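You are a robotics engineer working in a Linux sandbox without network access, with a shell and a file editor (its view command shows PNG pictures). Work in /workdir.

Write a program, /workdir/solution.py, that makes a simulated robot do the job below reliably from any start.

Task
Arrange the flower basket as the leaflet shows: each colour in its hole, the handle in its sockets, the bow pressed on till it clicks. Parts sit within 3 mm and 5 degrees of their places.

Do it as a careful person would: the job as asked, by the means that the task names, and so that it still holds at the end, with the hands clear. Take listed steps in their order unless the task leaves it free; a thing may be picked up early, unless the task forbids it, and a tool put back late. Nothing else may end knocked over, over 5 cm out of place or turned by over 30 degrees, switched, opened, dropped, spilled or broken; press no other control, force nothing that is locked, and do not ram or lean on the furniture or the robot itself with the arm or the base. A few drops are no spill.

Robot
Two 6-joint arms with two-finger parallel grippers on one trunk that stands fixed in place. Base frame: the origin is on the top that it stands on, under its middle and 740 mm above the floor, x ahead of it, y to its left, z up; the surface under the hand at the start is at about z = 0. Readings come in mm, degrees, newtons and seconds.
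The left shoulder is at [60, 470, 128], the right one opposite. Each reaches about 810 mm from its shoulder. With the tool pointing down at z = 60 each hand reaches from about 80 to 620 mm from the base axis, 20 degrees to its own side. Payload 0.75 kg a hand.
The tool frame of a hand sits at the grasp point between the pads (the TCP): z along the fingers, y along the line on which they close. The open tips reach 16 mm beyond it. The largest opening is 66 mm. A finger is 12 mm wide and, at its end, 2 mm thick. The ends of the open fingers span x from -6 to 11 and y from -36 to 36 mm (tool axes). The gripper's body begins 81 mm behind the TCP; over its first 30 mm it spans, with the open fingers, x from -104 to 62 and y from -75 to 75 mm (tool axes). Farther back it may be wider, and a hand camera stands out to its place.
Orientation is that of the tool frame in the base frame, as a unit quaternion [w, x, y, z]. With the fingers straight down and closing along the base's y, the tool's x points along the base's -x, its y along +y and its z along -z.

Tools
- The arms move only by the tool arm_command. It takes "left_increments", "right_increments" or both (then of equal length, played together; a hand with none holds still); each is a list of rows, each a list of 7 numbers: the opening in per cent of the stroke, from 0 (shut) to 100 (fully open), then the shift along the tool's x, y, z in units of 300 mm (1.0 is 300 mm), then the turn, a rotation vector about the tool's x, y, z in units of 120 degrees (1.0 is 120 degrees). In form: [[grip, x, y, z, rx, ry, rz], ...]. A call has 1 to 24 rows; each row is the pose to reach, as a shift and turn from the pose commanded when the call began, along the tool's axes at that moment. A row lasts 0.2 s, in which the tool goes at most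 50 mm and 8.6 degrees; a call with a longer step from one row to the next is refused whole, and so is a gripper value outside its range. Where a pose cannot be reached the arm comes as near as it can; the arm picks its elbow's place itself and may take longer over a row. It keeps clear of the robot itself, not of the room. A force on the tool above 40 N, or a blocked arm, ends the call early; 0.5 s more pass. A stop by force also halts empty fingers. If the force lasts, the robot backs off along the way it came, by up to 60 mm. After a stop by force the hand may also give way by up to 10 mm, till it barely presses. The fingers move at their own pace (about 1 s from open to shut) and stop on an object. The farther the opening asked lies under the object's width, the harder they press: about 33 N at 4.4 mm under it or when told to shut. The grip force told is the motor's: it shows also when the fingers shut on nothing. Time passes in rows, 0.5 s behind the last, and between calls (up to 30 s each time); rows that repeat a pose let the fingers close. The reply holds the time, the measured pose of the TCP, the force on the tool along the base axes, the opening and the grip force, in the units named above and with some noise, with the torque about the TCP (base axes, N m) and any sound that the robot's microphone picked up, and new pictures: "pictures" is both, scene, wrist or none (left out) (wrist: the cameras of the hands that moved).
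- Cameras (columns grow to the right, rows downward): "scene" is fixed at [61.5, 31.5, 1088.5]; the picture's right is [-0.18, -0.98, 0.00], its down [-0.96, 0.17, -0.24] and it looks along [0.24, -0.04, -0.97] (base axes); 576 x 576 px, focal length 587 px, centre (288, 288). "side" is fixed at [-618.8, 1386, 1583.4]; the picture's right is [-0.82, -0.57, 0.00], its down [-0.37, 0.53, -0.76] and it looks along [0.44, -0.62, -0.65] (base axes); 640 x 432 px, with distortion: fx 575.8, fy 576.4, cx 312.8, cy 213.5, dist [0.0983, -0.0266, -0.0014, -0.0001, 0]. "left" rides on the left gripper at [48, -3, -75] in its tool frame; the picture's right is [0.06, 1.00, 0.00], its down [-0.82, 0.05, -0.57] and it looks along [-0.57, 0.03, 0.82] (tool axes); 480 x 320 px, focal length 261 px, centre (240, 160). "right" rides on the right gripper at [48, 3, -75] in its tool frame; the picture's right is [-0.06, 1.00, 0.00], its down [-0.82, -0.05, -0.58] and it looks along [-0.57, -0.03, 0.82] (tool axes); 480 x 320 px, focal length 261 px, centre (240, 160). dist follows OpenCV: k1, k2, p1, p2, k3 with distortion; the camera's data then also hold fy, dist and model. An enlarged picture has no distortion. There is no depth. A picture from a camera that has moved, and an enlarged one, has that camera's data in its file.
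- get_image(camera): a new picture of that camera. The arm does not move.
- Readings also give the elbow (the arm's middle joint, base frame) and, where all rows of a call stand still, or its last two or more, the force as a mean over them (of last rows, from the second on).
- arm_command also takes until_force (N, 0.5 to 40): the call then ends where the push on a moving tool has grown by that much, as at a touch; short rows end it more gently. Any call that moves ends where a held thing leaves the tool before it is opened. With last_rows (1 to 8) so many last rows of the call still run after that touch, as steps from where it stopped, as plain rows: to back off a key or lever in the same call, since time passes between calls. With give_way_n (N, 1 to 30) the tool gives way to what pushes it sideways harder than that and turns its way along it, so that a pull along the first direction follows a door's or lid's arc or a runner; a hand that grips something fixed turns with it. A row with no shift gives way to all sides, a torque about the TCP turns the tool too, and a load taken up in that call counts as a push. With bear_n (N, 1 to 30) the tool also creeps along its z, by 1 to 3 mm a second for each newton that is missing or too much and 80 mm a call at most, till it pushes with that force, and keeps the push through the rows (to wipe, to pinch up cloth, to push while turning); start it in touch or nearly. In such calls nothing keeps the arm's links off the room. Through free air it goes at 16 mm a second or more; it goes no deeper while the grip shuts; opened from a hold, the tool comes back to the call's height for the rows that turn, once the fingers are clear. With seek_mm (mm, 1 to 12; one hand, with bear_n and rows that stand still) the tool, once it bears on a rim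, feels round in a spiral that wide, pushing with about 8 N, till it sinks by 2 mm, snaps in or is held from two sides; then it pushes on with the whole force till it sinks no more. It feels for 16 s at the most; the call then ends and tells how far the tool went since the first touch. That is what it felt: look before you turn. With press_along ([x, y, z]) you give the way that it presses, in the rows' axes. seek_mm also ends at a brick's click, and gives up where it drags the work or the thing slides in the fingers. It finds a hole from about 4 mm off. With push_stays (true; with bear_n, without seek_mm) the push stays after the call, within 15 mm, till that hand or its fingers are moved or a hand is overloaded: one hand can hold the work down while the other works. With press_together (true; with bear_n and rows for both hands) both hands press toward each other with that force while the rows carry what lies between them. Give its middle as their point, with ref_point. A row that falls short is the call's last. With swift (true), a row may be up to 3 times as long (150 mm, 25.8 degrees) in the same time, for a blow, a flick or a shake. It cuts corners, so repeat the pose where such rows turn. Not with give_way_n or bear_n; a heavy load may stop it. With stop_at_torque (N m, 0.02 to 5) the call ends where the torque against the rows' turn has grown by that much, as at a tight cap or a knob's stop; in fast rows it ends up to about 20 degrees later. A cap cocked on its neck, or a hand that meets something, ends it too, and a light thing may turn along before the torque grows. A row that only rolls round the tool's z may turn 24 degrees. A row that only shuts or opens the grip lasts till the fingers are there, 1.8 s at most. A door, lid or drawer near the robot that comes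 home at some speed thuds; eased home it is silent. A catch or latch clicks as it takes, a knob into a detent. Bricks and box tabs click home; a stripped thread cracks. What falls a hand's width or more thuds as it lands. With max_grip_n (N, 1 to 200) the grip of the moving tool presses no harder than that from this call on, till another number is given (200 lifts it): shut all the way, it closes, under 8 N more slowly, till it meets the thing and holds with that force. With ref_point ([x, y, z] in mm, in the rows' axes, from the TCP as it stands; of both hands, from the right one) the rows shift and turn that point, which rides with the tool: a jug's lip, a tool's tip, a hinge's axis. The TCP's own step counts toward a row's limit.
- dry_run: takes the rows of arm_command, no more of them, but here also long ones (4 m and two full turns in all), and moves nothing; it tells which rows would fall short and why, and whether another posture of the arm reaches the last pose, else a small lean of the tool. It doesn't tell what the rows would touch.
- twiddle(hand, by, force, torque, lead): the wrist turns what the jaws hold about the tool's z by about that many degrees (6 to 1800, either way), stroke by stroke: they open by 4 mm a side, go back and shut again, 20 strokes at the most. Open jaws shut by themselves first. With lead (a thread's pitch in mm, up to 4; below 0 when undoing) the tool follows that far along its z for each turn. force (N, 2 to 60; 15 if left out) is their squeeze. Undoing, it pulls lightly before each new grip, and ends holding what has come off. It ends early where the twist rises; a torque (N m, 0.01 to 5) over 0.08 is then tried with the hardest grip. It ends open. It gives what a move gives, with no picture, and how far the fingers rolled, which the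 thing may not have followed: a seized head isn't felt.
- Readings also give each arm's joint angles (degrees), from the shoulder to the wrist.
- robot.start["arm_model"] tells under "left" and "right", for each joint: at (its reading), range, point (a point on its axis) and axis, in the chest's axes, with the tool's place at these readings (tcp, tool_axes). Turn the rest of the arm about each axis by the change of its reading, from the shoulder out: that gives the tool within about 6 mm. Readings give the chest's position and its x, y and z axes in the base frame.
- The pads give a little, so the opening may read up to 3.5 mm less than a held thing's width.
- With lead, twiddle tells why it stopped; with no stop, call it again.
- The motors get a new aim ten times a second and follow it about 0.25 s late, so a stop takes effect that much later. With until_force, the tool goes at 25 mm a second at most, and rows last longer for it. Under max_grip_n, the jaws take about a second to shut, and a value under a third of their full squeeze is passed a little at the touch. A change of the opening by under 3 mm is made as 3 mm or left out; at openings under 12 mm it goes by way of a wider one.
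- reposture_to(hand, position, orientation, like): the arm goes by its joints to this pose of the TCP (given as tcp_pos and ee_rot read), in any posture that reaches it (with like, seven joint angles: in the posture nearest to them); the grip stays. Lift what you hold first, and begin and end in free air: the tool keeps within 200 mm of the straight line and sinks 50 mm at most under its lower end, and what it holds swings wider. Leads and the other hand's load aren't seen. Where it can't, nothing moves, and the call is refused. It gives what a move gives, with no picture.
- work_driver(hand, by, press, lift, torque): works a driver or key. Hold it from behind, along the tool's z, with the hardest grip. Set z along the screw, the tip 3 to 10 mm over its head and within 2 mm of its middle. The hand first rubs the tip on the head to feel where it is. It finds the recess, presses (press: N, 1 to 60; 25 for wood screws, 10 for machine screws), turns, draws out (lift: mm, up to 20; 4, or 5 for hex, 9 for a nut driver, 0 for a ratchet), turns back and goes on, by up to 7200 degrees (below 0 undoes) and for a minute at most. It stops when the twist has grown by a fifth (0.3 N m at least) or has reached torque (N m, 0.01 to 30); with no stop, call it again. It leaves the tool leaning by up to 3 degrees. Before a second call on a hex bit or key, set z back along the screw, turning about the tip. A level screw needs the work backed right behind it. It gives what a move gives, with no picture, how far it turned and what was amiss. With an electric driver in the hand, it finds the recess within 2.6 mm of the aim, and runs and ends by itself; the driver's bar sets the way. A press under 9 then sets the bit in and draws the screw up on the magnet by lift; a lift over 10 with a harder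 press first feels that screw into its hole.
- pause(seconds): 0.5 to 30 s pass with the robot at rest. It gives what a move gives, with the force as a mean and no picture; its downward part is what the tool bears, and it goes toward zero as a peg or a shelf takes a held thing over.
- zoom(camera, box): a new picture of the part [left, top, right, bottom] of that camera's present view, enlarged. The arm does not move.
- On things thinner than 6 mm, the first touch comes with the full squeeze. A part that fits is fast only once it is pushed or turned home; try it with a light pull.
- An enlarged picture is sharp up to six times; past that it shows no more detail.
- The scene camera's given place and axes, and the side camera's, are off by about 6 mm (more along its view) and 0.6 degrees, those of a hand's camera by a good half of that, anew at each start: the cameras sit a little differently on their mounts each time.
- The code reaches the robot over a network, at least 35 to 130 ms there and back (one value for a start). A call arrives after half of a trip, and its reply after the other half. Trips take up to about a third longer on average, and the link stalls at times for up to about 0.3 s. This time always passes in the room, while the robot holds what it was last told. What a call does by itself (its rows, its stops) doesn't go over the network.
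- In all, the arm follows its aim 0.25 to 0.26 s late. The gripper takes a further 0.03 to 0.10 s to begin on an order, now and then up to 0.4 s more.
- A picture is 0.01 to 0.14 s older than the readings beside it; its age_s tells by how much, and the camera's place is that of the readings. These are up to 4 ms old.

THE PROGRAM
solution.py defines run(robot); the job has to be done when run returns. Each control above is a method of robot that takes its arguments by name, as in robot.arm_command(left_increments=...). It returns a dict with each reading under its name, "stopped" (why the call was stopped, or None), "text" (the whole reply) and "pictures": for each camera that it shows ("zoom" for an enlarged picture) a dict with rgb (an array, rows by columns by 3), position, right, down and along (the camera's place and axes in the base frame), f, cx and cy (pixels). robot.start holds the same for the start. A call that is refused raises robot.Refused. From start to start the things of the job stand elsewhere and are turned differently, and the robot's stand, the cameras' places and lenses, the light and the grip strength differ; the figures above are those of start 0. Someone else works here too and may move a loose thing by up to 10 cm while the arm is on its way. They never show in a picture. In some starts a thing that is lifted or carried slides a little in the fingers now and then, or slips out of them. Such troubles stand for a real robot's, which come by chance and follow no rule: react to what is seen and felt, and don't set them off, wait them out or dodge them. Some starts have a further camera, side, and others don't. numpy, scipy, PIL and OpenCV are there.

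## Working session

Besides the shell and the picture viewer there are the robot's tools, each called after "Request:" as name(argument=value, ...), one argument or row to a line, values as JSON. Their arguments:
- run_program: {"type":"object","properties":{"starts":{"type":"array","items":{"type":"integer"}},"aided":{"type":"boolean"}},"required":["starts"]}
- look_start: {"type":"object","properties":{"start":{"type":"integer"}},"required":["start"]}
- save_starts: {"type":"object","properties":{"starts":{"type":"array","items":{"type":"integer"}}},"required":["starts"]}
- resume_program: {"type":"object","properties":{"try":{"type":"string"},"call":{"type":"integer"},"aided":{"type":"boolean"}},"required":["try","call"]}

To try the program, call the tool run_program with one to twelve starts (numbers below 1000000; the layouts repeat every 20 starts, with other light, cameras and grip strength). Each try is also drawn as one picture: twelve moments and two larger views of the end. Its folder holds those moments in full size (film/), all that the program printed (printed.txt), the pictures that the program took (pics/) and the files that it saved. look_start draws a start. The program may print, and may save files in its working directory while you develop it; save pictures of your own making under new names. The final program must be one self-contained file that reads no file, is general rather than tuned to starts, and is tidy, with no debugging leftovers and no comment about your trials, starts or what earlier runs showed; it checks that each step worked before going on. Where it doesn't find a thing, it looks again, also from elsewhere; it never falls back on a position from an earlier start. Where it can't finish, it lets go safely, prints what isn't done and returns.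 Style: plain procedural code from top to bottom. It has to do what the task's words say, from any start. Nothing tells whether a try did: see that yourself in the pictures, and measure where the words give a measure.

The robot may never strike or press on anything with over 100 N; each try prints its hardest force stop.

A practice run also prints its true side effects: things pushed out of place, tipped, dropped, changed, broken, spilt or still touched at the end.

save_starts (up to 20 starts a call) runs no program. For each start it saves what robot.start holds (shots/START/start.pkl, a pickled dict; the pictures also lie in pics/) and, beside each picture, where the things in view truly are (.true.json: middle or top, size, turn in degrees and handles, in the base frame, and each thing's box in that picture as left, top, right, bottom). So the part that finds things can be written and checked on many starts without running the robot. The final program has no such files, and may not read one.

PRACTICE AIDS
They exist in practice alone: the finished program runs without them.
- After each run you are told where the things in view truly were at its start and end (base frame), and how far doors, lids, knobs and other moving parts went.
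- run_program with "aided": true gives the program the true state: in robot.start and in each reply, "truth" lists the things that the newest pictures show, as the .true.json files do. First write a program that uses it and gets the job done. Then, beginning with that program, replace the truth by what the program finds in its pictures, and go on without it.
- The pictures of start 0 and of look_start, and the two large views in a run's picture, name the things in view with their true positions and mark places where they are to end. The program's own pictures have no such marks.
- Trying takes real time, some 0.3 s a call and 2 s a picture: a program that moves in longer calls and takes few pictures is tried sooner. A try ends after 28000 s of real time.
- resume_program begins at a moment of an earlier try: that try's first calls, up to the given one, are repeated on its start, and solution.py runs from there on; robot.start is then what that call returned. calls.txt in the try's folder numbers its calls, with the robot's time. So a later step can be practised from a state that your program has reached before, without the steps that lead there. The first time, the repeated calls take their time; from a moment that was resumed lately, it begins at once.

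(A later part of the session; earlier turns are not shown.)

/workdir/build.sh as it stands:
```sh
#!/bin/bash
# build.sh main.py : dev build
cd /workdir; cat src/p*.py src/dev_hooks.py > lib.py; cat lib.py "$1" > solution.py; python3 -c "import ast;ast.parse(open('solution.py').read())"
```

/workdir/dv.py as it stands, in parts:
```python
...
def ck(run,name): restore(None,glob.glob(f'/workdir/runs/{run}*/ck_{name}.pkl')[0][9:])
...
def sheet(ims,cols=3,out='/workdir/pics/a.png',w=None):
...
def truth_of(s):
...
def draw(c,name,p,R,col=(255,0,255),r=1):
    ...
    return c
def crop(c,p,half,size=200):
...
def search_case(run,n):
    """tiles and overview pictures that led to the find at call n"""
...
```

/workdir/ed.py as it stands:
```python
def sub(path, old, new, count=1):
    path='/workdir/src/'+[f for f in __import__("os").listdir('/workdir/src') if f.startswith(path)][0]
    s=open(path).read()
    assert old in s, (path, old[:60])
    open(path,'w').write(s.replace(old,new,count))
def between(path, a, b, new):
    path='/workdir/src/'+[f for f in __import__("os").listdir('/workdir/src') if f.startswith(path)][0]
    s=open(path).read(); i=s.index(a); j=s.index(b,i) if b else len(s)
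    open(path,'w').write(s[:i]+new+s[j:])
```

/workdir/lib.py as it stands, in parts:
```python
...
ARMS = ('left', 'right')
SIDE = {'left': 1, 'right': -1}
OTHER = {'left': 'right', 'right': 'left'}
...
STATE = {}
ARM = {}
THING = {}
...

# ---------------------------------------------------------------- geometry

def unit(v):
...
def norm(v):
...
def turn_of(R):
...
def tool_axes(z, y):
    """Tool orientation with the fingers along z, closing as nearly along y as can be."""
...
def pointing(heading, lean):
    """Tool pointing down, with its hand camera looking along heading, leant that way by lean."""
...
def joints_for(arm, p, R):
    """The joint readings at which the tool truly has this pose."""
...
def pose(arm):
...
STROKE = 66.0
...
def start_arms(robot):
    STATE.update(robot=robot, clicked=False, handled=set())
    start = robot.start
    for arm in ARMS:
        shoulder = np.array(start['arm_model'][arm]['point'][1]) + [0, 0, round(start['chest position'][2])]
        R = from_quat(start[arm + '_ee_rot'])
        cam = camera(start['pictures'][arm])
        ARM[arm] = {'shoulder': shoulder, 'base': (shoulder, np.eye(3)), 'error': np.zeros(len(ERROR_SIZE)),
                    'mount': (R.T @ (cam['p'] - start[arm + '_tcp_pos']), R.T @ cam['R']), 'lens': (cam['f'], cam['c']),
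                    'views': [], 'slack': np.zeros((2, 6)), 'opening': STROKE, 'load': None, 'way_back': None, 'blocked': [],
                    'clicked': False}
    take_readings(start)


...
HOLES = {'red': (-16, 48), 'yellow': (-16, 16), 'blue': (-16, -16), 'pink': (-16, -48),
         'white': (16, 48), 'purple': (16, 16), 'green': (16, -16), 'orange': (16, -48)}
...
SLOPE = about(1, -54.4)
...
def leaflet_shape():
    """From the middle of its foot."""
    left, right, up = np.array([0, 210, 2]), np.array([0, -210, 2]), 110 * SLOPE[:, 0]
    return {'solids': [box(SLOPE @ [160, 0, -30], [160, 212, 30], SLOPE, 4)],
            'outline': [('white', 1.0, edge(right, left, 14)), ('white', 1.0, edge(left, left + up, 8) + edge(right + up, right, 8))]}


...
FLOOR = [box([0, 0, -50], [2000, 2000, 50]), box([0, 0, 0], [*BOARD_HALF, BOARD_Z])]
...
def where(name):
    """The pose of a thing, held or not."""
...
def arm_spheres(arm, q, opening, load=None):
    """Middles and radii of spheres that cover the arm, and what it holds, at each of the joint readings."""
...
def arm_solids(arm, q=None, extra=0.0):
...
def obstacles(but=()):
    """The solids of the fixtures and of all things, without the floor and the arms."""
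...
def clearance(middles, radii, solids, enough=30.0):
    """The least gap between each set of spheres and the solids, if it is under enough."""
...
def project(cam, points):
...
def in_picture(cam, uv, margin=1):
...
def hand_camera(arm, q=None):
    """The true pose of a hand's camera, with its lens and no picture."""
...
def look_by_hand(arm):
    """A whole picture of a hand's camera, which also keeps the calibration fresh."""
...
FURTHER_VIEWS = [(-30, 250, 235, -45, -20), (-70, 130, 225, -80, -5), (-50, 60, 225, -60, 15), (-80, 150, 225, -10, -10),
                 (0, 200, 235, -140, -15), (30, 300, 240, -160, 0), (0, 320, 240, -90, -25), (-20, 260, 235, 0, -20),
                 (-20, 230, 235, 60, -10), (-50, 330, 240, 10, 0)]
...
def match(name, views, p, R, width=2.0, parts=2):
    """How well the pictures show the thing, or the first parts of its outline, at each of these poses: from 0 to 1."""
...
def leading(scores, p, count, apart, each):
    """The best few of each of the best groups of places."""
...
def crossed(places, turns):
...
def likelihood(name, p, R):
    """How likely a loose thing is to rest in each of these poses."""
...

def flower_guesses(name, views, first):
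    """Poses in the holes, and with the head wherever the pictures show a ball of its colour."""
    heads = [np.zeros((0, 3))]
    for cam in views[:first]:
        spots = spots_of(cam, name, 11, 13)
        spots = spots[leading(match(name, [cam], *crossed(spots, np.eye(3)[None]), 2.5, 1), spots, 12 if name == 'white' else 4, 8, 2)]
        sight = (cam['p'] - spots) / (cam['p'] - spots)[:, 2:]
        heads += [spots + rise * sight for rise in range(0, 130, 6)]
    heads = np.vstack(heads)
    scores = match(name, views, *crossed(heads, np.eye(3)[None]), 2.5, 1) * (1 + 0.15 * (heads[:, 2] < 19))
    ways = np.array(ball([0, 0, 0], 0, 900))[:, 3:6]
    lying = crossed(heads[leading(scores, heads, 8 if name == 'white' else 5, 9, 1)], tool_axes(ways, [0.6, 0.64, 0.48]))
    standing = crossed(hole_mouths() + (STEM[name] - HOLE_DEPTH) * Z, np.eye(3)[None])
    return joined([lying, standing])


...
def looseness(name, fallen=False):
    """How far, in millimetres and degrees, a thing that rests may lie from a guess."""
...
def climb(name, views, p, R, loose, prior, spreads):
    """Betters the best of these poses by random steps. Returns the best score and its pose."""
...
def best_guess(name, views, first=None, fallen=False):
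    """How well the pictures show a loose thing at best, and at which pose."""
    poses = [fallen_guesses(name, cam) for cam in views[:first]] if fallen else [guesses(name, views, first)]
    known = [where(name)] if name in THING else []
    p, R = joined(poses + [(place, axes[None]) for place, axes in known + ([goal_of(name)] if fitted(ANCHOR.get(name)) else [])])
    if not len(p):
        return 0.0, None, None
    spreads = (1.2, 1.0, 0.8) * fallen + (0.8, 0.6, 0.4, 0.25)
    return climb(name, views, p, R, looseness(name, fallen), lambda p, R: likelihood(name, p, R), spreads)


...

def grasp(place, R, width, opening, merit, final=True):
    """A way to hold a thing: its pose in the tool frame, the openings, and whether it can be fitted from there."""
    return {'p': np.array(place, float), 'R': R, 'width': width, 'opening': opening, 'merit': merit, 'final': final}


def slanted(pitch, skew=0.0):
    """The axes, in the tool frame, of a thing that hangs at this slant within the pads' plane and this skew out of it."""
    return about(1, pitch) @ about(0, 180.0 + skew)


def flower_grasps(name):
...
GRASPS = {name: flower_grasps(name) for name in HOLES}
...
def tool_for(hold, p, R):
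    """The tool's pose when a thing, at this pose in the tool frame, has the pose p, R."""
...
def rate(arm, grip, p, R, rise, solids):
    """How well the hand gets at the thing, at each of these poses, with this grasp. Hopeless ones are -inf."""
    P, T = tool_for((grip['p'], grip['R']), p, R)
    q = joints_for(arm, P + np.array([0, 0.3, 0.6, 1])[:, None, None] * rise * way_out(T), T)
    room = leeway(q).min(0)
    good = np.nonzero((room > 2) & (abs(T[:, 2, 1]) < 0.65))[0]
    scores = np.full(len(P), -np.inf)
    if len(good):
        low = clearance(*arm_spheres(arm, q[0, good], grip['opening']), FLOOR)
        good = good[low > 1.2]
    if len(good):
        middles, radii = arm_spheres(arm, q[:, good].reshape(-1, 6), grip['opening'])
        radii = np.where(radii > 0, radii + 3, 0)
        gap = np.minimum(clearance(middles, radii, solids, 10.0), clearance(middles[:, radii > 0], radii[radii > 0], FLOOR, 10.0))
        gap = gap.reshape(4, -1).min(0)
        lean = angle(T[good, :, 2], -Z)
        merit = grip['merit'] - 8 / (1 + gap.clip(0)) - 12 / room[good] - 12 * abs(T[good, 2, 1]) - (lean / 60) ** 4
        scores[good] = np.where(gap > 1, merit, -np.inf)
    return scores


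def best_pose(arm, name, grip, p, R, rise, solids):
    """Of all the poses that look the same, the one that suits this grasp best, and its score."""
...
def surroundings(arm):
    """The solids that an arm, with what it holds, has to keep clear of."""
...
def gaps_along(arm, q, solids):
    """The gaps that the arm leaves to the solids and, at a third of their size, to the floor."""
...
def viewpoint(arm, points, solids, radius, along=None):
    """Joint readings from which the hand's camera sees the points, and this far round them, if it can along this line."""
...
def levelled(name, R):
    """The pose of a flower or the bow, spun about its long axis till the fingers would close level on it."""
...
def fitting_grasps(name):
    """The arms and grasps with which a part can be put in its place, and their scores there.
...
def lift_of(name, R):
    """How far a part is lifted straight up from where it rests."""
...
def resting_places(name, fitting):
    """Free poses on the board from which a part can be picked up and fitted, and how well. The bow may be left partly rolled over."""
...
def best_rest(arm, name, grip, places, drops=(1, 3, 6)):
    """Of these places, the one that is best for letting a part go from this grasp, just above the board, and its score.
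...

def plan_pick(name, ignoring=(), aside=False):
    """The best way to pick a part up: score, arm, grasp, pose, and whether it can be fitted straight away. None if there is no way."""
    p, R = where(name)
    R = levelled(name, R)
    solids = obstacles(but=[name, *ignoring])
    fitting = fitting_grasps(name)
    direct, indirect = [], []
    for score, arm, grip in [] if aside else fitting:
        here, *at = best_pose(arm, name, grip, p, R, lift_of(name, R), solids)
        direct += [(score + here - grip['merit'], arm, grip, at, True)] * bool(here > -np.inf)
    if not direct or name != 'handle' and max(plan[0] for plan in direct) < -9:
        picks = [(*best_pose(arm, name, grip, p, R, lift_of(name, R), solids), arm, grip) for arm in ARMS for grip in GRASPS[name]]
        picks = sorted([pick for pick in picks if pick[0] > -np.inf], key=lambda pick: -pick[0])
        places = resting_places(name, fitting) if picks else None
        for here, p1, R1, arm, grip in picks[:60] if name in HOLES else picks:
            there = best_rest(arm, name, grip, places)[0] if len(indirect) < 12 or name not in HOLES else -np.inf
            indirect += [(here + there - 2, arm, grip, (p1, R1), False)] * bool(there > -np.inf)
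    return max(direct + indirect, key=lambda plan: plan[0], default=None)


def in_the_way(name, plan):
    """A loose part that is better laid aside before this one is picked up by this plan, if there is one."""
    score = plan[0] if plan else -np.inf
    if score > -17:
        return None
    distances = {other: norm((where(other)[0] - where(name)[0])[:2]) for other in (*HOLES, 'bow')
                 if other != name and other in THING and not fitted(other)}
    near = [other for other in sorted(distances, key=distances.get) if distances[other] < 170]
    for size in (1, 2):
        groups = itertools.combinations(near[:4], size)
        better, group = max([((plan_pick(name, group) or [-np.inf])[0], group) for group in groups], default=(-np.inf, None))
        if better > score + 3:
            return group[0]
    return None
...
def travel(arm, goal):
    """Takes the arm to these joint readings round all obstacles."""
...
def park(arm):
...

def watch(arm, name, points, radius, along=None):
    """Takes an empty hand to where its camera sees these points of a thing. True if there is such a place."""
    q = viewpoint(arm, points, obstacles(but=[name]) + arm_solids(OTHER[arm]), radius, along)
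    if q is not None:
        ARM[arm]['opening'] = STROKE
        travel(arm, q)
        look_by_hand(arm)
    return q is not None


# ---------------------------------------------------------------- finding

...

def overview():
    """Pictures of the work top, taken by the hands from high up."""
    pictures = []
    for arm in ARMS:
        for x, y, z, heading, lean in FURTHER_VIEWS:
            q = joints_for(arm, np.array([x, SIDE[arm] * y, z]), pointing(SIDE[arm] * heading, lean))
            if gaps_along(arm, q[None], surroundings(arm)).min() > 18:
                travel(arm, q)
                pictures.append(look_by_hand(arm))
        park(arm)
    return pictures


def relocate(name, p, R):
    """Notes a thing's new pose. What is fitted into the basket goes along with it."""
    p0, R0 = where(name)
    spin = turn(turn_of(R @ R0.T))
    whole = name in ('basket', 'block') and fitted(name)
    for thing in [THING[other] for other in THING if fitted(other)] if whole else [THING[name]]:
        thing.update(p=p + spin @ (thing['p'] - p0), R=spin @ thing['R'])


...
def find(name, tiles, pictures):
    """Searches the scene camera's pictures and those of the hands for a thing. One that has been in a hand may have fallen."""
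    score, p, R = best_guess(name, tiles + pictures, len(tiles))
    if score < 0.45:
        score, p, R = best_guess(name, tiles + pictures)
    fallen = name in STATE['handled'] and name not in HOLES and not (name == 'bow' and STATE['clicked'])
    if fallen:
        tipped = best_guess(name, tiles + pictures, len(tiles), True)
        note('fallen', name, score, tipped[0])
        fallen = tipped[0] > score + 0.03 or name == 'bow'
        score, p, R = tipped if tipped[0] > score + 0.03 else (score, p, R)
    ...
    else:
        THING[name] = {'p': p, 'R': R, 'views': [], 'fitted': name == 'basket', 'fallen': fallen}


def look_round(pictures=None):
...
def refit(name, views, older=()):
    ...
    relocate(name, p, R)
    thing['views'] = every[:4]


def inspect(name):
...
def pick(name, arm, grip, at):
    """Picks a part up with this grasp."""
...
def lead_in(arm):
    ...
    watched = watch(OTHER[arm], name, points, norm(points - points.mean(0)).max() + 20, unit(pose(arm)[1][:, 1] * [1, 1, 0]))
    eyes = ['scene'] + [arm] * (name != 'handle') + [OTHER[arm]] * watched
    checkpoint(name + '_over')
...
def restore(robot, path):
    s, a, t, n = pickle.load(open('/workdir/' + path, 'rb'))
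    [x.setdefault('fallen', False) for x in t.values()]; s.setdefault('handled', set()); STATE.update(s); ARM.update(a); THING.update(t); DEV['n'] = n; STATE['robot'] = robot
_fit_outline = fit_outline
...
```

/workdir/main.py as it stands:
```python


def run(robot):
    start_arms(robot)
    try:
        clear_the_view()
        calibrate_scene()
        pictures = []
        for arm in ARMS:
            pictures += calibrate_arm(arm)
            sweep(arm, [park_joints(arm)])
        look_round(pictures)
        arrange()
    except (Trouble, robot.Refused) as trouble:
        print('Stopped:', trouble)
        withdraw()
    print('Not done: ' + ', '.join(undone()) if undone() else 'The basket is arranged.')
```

View /workdir/pics/a.png

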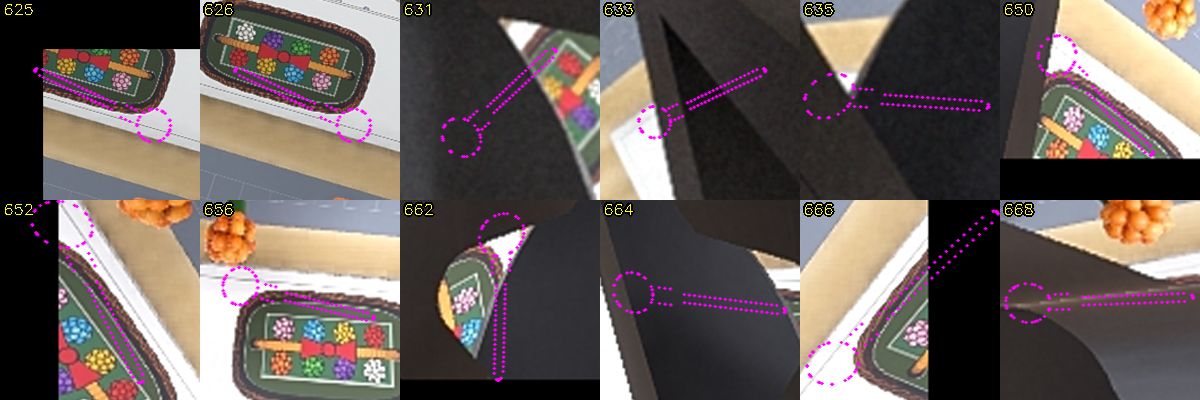

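```bash
cd /workdir && cat > t49.py <<'E'
from dv import *
ck('032_start10','white2'); tiles,hands=search_case('032_start10',669)
THING.pop('white')
c0=np.array([61,77,14.]); 
V=tiles+hands
best=max([climb('white',V,(c0+38*u)[None],tool_axes(u,[.6,.64,.48])[None],looseness('white'),lambda p,R:1,(.8,.6,.4,.25)) for u in (unit([-.22,.97,.1]),unit([.22,-.97,.1]),unit([.97,.22,.1]),unit([-.97,-.22,.1]))],key=lambda r:r[0])
s,p,R=best; print(s,p,R[:,2],likelihood('white',p[None],R[None]))
print([round(float(match('white',[c],p[None],R[None])[0]),2) for c in V])
sheet([draw(crop(c,p-40*R[:,2],70,200),'white',p,R) for c in V if in_picture(c,project(c,p))],6)
E
python3 t49.py
```

```text
0.5102370641997304 [71.57 39.56 19.98] [ 0.26 -0.96  0.14] [0.8]
[0.02, 0.02, 0.02, 0.02, 0.33, 0.06, 0.56, 0.07, 0.2, 0.06, 0.06, 0.71, 0.07, 0.02, 0.02, 0.07, 0.02, 0.04, 0.05, 0.02, 0.02, 0.02, 0.02, 0.02, 0.02, 0.02]
```

View /workdir/pics/a.png

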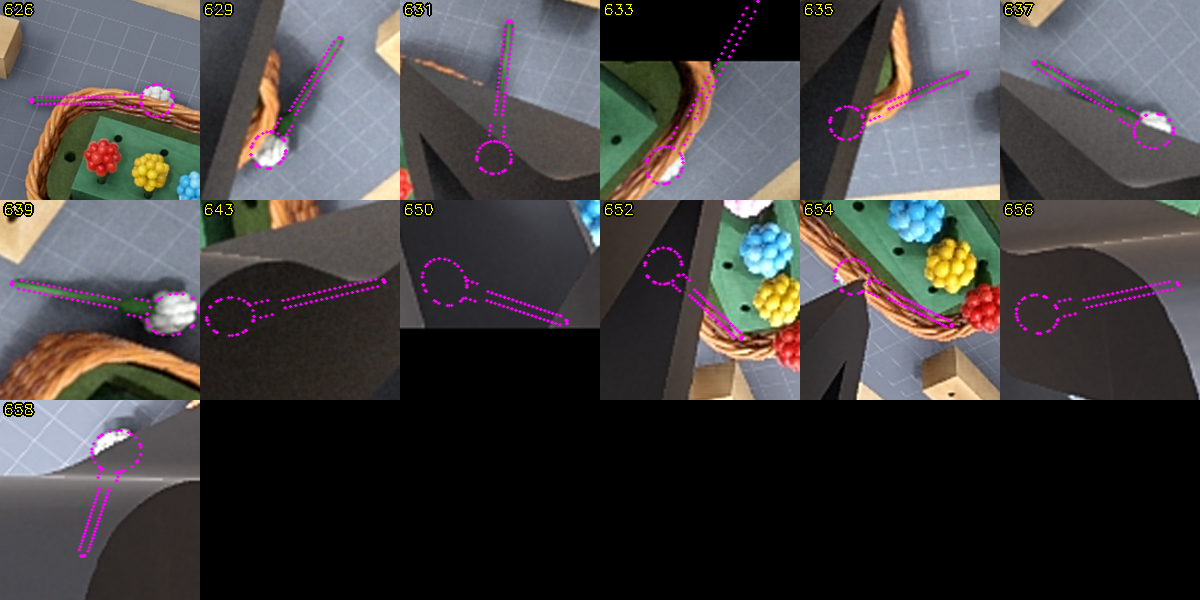

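```bash
cd /workdir && python3 - <<'E'
from ed import *
sub('p4','''def flower_guesses(name, views, first):''','''def untried(name, p):
    """Less than 1 near the places where a search put the thing and a closer look did not find it."""
    return 0.6 ** (norm(p[:, None] - np.reshape(STATE['guessed'].get(name, []), (-1, 3))) < 35).sum(1)


def flower_guesses(name, views, first):''')
sub('p4','''2.5, 1) * (1 + 0.15 * (heads[:, 2] < 19))''','''2.5, 1) * (1 + 0.15 * (heads[:, 2] < 19)) * untried(name, heads)''')
sub('p4','''    lying = crossed(heads[leading(scores, heads, 8 if name == 'white' else 5, 9, 1)], tool_axes(ways, [0.6, 0.64, 0.48]))''',
'''    count = (8 if name == 'white' else 5) * (1 if first else 3)
    lying = crossed(heads[leading(scores, heads, count, 9, 1)], tool_axes(ways, [0.6, 0.64, 0.48]))''')
sub('p4','''looseness(name, fallen), lambda p, R: likelihood(name, p, R), spreads)''','''looseness(name, fallen), lambda p, R: likelihood(name, p, R) * untried(name, p), spreads)''')
sub('p1',"clicked=False, handled=set())","clicked=False, handled=set(), guessed={})")
sub('dev_hooks',"s.setdefault('handled', set());","s.setdefault('handled', set()); s.setdefault('guessed', {});")
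sub('p6','''        THING[name] = {'p': p, 'R': R, 'views': [], 'fitted': name == 'basket', 'fallen': fallen}
''','''        THING[name] = {'p': p, 'R': R, 'views': [], 'fitted': name == 'basket', 'fallen': fallen}
        STATE['guessed'].setdefault(name, []).append(p)
''')
sub('p6','''    thing['views'] = every[:4]
''','''    thing['views'] = every[:4]
    STATE['guessed'].pop(name, None)
''')
between('p6','def watch(','# -------','''def watch(arm, name, points, radius, along=None):
    """Takes an empty hand to where its camera sees these points of a thing. Returns its picture, or None if there is no such place."""
    q = viewpoint(arm, points, obstacles(but=[name]) + arm_solids(OTHER[arm]), radius, along)
    if q is None:
        return None
    ARM[arm]['opening'] = STROKE
    travel(arm, q)
    return look_by_hand(arm)


''')
sub('p6',"[OTHER[arm]] * watched","[OTHER[arm]] * bool(watched)")
between('p6','def overview():','def relocate(','''def overview():
    """Pictures of the work top, taken by the hands from high up, and of the corners behind the basket and the racks."""
    pictures = []
    for arm in ARMS:
        for x, y, z, heading, lean in FURTHER_VIEWS:
            q = joints_for(arm, np.array([x, SIDE[arm] * y, z]), pointing(SIDE[arm] * heading, lean))
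            if gaps_along(arm, q[None], surroundings(arm)).min() > 18:
                travel(arm, q)
                pictures.append(look_by_hand(arm))
        for corner in ([[105, 190, 15], [105, 310, 15]], [[72, -40, 15], [72, 70, 15]]) if not ARM[arm]['load'] else ():
            pictures.append(watch(arm, None, np.multiply(corner, [1, SIDE[arm], 1]), 90, Y))
        park(arm)
    return [cam for cam in pictures if cam]


''')
# tight spots
sub('p5','''def grasp(place, R, width, opening, merit, final=True):
    """A way to hold a thing: its pose in the tool frame, the openings, and whether it can be fitted from there."""
    return {'p': np.array(place, float), 'R': R, 'width': width, 'opening': opening, 'merit': merit, 'final': final}
''','''def grasp(place, R, width, opening, merit, final=True):
    """A way to hold a thing: its pose in the tool frame, the openings, and whether it can be fitted from there."""
    return {'p': np.array(place, float), 'R': R, 'width': width, 'opening': opening, 'merit': merit, 'final': final, 'brush': 0}


def for_tight_spots(grip):
    """The grasp with the fingers barely open and less deep, and allowed to brush what stands next to the thing."""
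    shallow = grip['p'] + 4.5 * Z * (grip['p'] == [2.5, 0, 8]).all()
    return dict(grip, p=shallow, opening=min(grip['width'] + 6, STROKE), merit=grip['merit'] - 10, final=False, brush=3.5)
''')
sub('p5','''        good = good[low > 1.2]''','''        good = good[low > 1.2 - grip['brush'] / 3]''')
sub('p5','''        radii = np.where(radii > 0, radii + 3, 0)
''','''        radii = np.where(radii > 0, radii + 3, -grip['brush'])
''')
between('p5','def plan_pick(','def in_the_way(','''def plan_move(name, grips, pose, solids, fitting):
    """Plans to pick a part up with one of these grasps and to lay it down where it can be picked up better."""
    picks = [(*best_pose(arm, name, grip, *pose, lift_of(name, pose[1]), solids), arm, grip) for arm in ARMS for grip in grips]
    picks = sorted([pick for pick in picks if pick[0] > -np.inf], key=lambda pick: -pick[0])
    places = resting_places(name, fitting) if picks else None
    plans = []
    for here, p, R, arm, grip in picks[:60] if name in HOLES else picks:
        there = best_rest(arm, name, grip, places)[0] if len(plans) < 12 or name not in HOLES else -np.inf
        plans += [(here + there - 2, arm, grip, (p, R), False)] * bool(there > -np.inf)
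    return plans


def plan_pick(name, ignoring=(), aside=False):
    """The best way to pick a part up: score, arm, grasp, pose, and whether it can be fitted straight away. None if there is no way."""
    p, R = where(name)
    R = levelled(name, R)
    solids = obstacles(but=[name, *ignoring])
    fitting = fitting_grasps(name)
    plans = []
    for score, arm, grip in [] if aside else fitting:
        here, *at = best_pose(arm, name, grip, p, R, lift_of(name, R), solids)
        plans += [(score + here - grip['merit'], arm, grip, at, True)] * bool(here > -np.inf)
    if not plans or name != 'handle' and max(plan[0] for plan in plans) < -9:
        plans += plan_move(name, GRASPS[name], (p, R), solids, fitting)
    if not plans:
        plans = plan_move(name, [for_tight_spots(grip) for grip in GRASPS[name]], (p, R), solids, fitting)
    return max(plans, key=lambda plan: plan[0], default=None)


''')
sub('p2',"[160, 212, 30], SLOPE, 4)]","[160, 212, 30], SLOPE, 2)]")
E
./build.sh main.py; cat > t50.py <<'E'
from dv import *
ck('032_start10','white2'); tiles,hands=search_case('032_start10',669)
THING.pop('white')
for first in (6,None):
    t0=time.time(); r=best_guess('white',tiles+hands,first); print(r[0],r[1],r[2][:,2],time.time()-t0)
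for arm in ARMS:
    for corner in ([[105, 190, 15], [105, 310, 15]], [[72, -40, 15], [72, 70, 15]]):
        P=np.multiply(corner,[1,SIDE[arm],1]); q=viewpoint(arm,P,obstacles()+arm_solids(OTHER[arm]),90,Y); print(arm,q is not None and hand_camera(arm,q)['p'])
for run,k,name in (('032_start13','orange3','orange'),('032_start16','orange3','orange'),('031_start6','bow3','bow')):
    THING.clear(); ck(run,k); t0=time.time()
    plan=plan_pick(name); print(run,where('leaflet')[0],turn_of(where('leaflet')[1]))
    if plan:
        s,arm,g,at,ready=plan; P,T=tool_for((g['p'],g['R']),*at)
        m,r=arm_spheres(arm,joints_for(arm,P,T),g['opening'])
        print('%.1f'%s,arm,g['p'],g['R'][:,2],g['opening'],'T z',T[:,2],'y',T[:,1],clearance(m,r,obstacles(but=[name])),clearance(m,r,FLOOR),time.time()-t0)
for s in range(20):
    try: ck('0*_start%d'%s,'block')
    except Exception: continue
E
python3 t50.py; python3 - <<'E'
import sys; sys.path.insert(0,'/workdir')
from dv import *
for s in range(9,18):
    THING.clear(); ck('032_start%d'%s,'block'); T=truth_of(s).get('leaflet')
    p,R=where('leaflet')
    print(s,p,round(turn_of(R)[2],1),T and (T['c']-p-R@[95,0,0],T['yaw'],T['tilt']))
E
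```

```text
0.3103987588002211 [ 190.49 -160.1    19.86] [-0.15 -0.99 -0.05] 6.787706613540649
0.4927465669101194 [73.32 40.11 16.88] [ 0.28 -0.96  0.1 ] 15.562812805175781
left [133.07 447.26 148.88]
left [ 69.79 190.15 114.66]
right [  74.84 -397.01  129.27]
right [  97.93 -169.61  131.85]
032_start13 [188.91  -1.83   0.16] [-0.08 -0.18 -0.39]
-23.3 left [23.68 -0.    8.85] [ 0.98 -0.   -0.17] 18 T z [ 0.34  0.04 -0.94] y [-0.94  0.07 -0.34] [1.45] [1.75] 4.393895149230957
032_start16 [176.76 -20.39   0.2 ] [ 0.01 -0.12  0.01]
-24.2 right [-30.48  -0.     7.6 ] [-0.98 -0.   -0.17] 15 T z [ 0.18 -0.06 -0.98] y [-0.98 -0.06 -0.17] [1.19] [2.58] 4.087527513504028
031_start6 [188.84  -0.11   0.13] [ 0.02 -0.09  0.02]
9 [187.58 -16.15  -0.02] -1.0 (array([  0.43,   1.73, 132.97]), -91.0, 0)
10 [190.12   0.61   0.04] 0.5 (array([ -0.11,  -1.49, 133.03]), -90.0, 0)
11 [187.85   0.41   0.18] 0.1 (array([  2.15,  -0.51, 132.6 ]), -90.0, 0)
12 [187.02   0.89  -0.12] 0.1 (array([  2.98,  -1.07, 132.97]), -90.0, 0)
13 [188.91  -1.83   0.16] -0.4 (array([  1.1 ,   2.47, 132.53]), -90.0, 0)
14 [166.28  12.71  -0.02] -0.1 (array([  1.72,   0.46, 133.08]), -90.0, 0)
15 [186.57  -0.32   0.06] 0.0 (array([  3.44,   0.31, 132.27]), -90.0, 0)
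16 [176.76 -20.39   0.2 ] 0.0 None
17 [187.3    0.89   0.07] -0.0 (array([  2.7 ,  -0.87, 132.42]), -90.0, 0)
```

```bash
cd /workdir && ls && wc -l src/*.py main.py e16.py && cat build.sh && cat e16.py && cat main.py
```

```text
all.txt
bak
both.sh
build.sh
colours.pkl
dev.py
dv.py
e1.py
e10.py
e11.py
e12.py
e13.py
e14.py
e15.py
e16.py
e2.py
e3.py
e4.py
e5.py
e6.py
e7.py
e8.py
e9.py
ed.py
explib.py
kin.py
lg
lib.py
log.txt
main.py
mont.py
o1.txt
o2.txt
obs.pkl
pics
release.py
release_out.py
runs
shots
solution.py
src
start0
t1.py
t10.py
t11.py
t12.py
t13.py
t14.py
t15.py
t16.py
t17.py
t18.py
t19.py
t2.py
t20.py
t21.py
t22.py
t23.py
t24.py
t25.py
t26.py
t27.py
t28.py
t29.py
t3.py
t30.py
t31.py
t32.py
t33.py
t34.py
t35.py
t36.py
t37.py
t38.py
t39.py
t4.py
t40.py
t41.py
t42.py
t43.py
t44.py
t45.py
t46.py
t47.py
t48.py
t49.py
t5.py
t50.py
t6.py
t7.py
t8.py
t9.py
vis.py
    70 src/dev_hooks.py
   181 src/p0_base.py
   193 src/p1_motion.py
   237 src/p2_shapes.py
   425 src/p3_camera.py
   346 src/p4_seeing.py
   340 src/p5_planning.py
   515 src/p6_skills.py
    17 main.py
    38 e16.py
  2362 total
#!/bin/bash
# build.sh main.py : dev build
cd /workdir; cat src/p*.py src/dev_hooks.py > lib.py; cat lib.py "$1" > solution.py; python3 -c "import ast;ast.parse(open('solution.py').read())"


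_pick = pick
def pick(name, arm, grip, at):
    if name not in DEV.setdefault('dropped', set()) and name in ('handle', 'bow', DEV['flower']):
        DEV['dropped'].add(name)
        DEV['drop_name'] = name
        DEV['drop'] = int(DEV['random'].integers(*{'handle': (24, 42), 'bow': (17, 38)}.get(name, (25, 45))))
    _pick(name, arm, grip, at)

_look_round = look_round
def look_round(pictures=None):
    _look_round(pictures)
    for name in ORDER:
        if name in THING and THING[name]['fallen']:
            look('scene')
            t = true_of(name)
            note('TRUE', name, t and (t['centre'], t['yaw'], t['tilt']), THING[name]['p'].round(1), round(float(angle(THING[name]['R'][:, 2], Z))))


def run(robot):
    start_arms(robot)
    DEV['limit'] = 3800
    DEV['random'] = np.random.default_rng(int(abs(robot.start['left_tcp_pos'][0] * 977 + robot.start['right_tcp_pos'][1] * 131)))
    DEV['flower'] = list(HOLES)[DEV['random'].integers(3, 8)]
    try:
        clear_the_view()
        calibrate_scene()
        pictures = []
        for arm in ARMS:
            pictures += calibrate_arm(arm)
            sweep(arm, [park_joints(arm)])
        look_round(pictures)
        arrange()
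    except (Trouble, robot.Refused) as trouble:
        print('Stopped:', trouble)
        withdraw()
    print('Not done: ' + ', '.join(undone()) if undone() else 'The basket is arranged.')


def run(robot):
    start_arms(robot)
    try:
        clear_the_view()
        calibrate_scene()
        pictures = []
        for arm in ARMS:
            pictures += calibrate_arm(arm)
            sweep(arm, [park_joints(arm)])
        look_round(pictures)
        arrange()
    except (Trouble, robot.Refused) as trouble:
        print('Stopped:', trouble)
        withdraw()
    print('Not done: ' + ', '.join(undone()) if undone() else 'The basket is arranged.')
```

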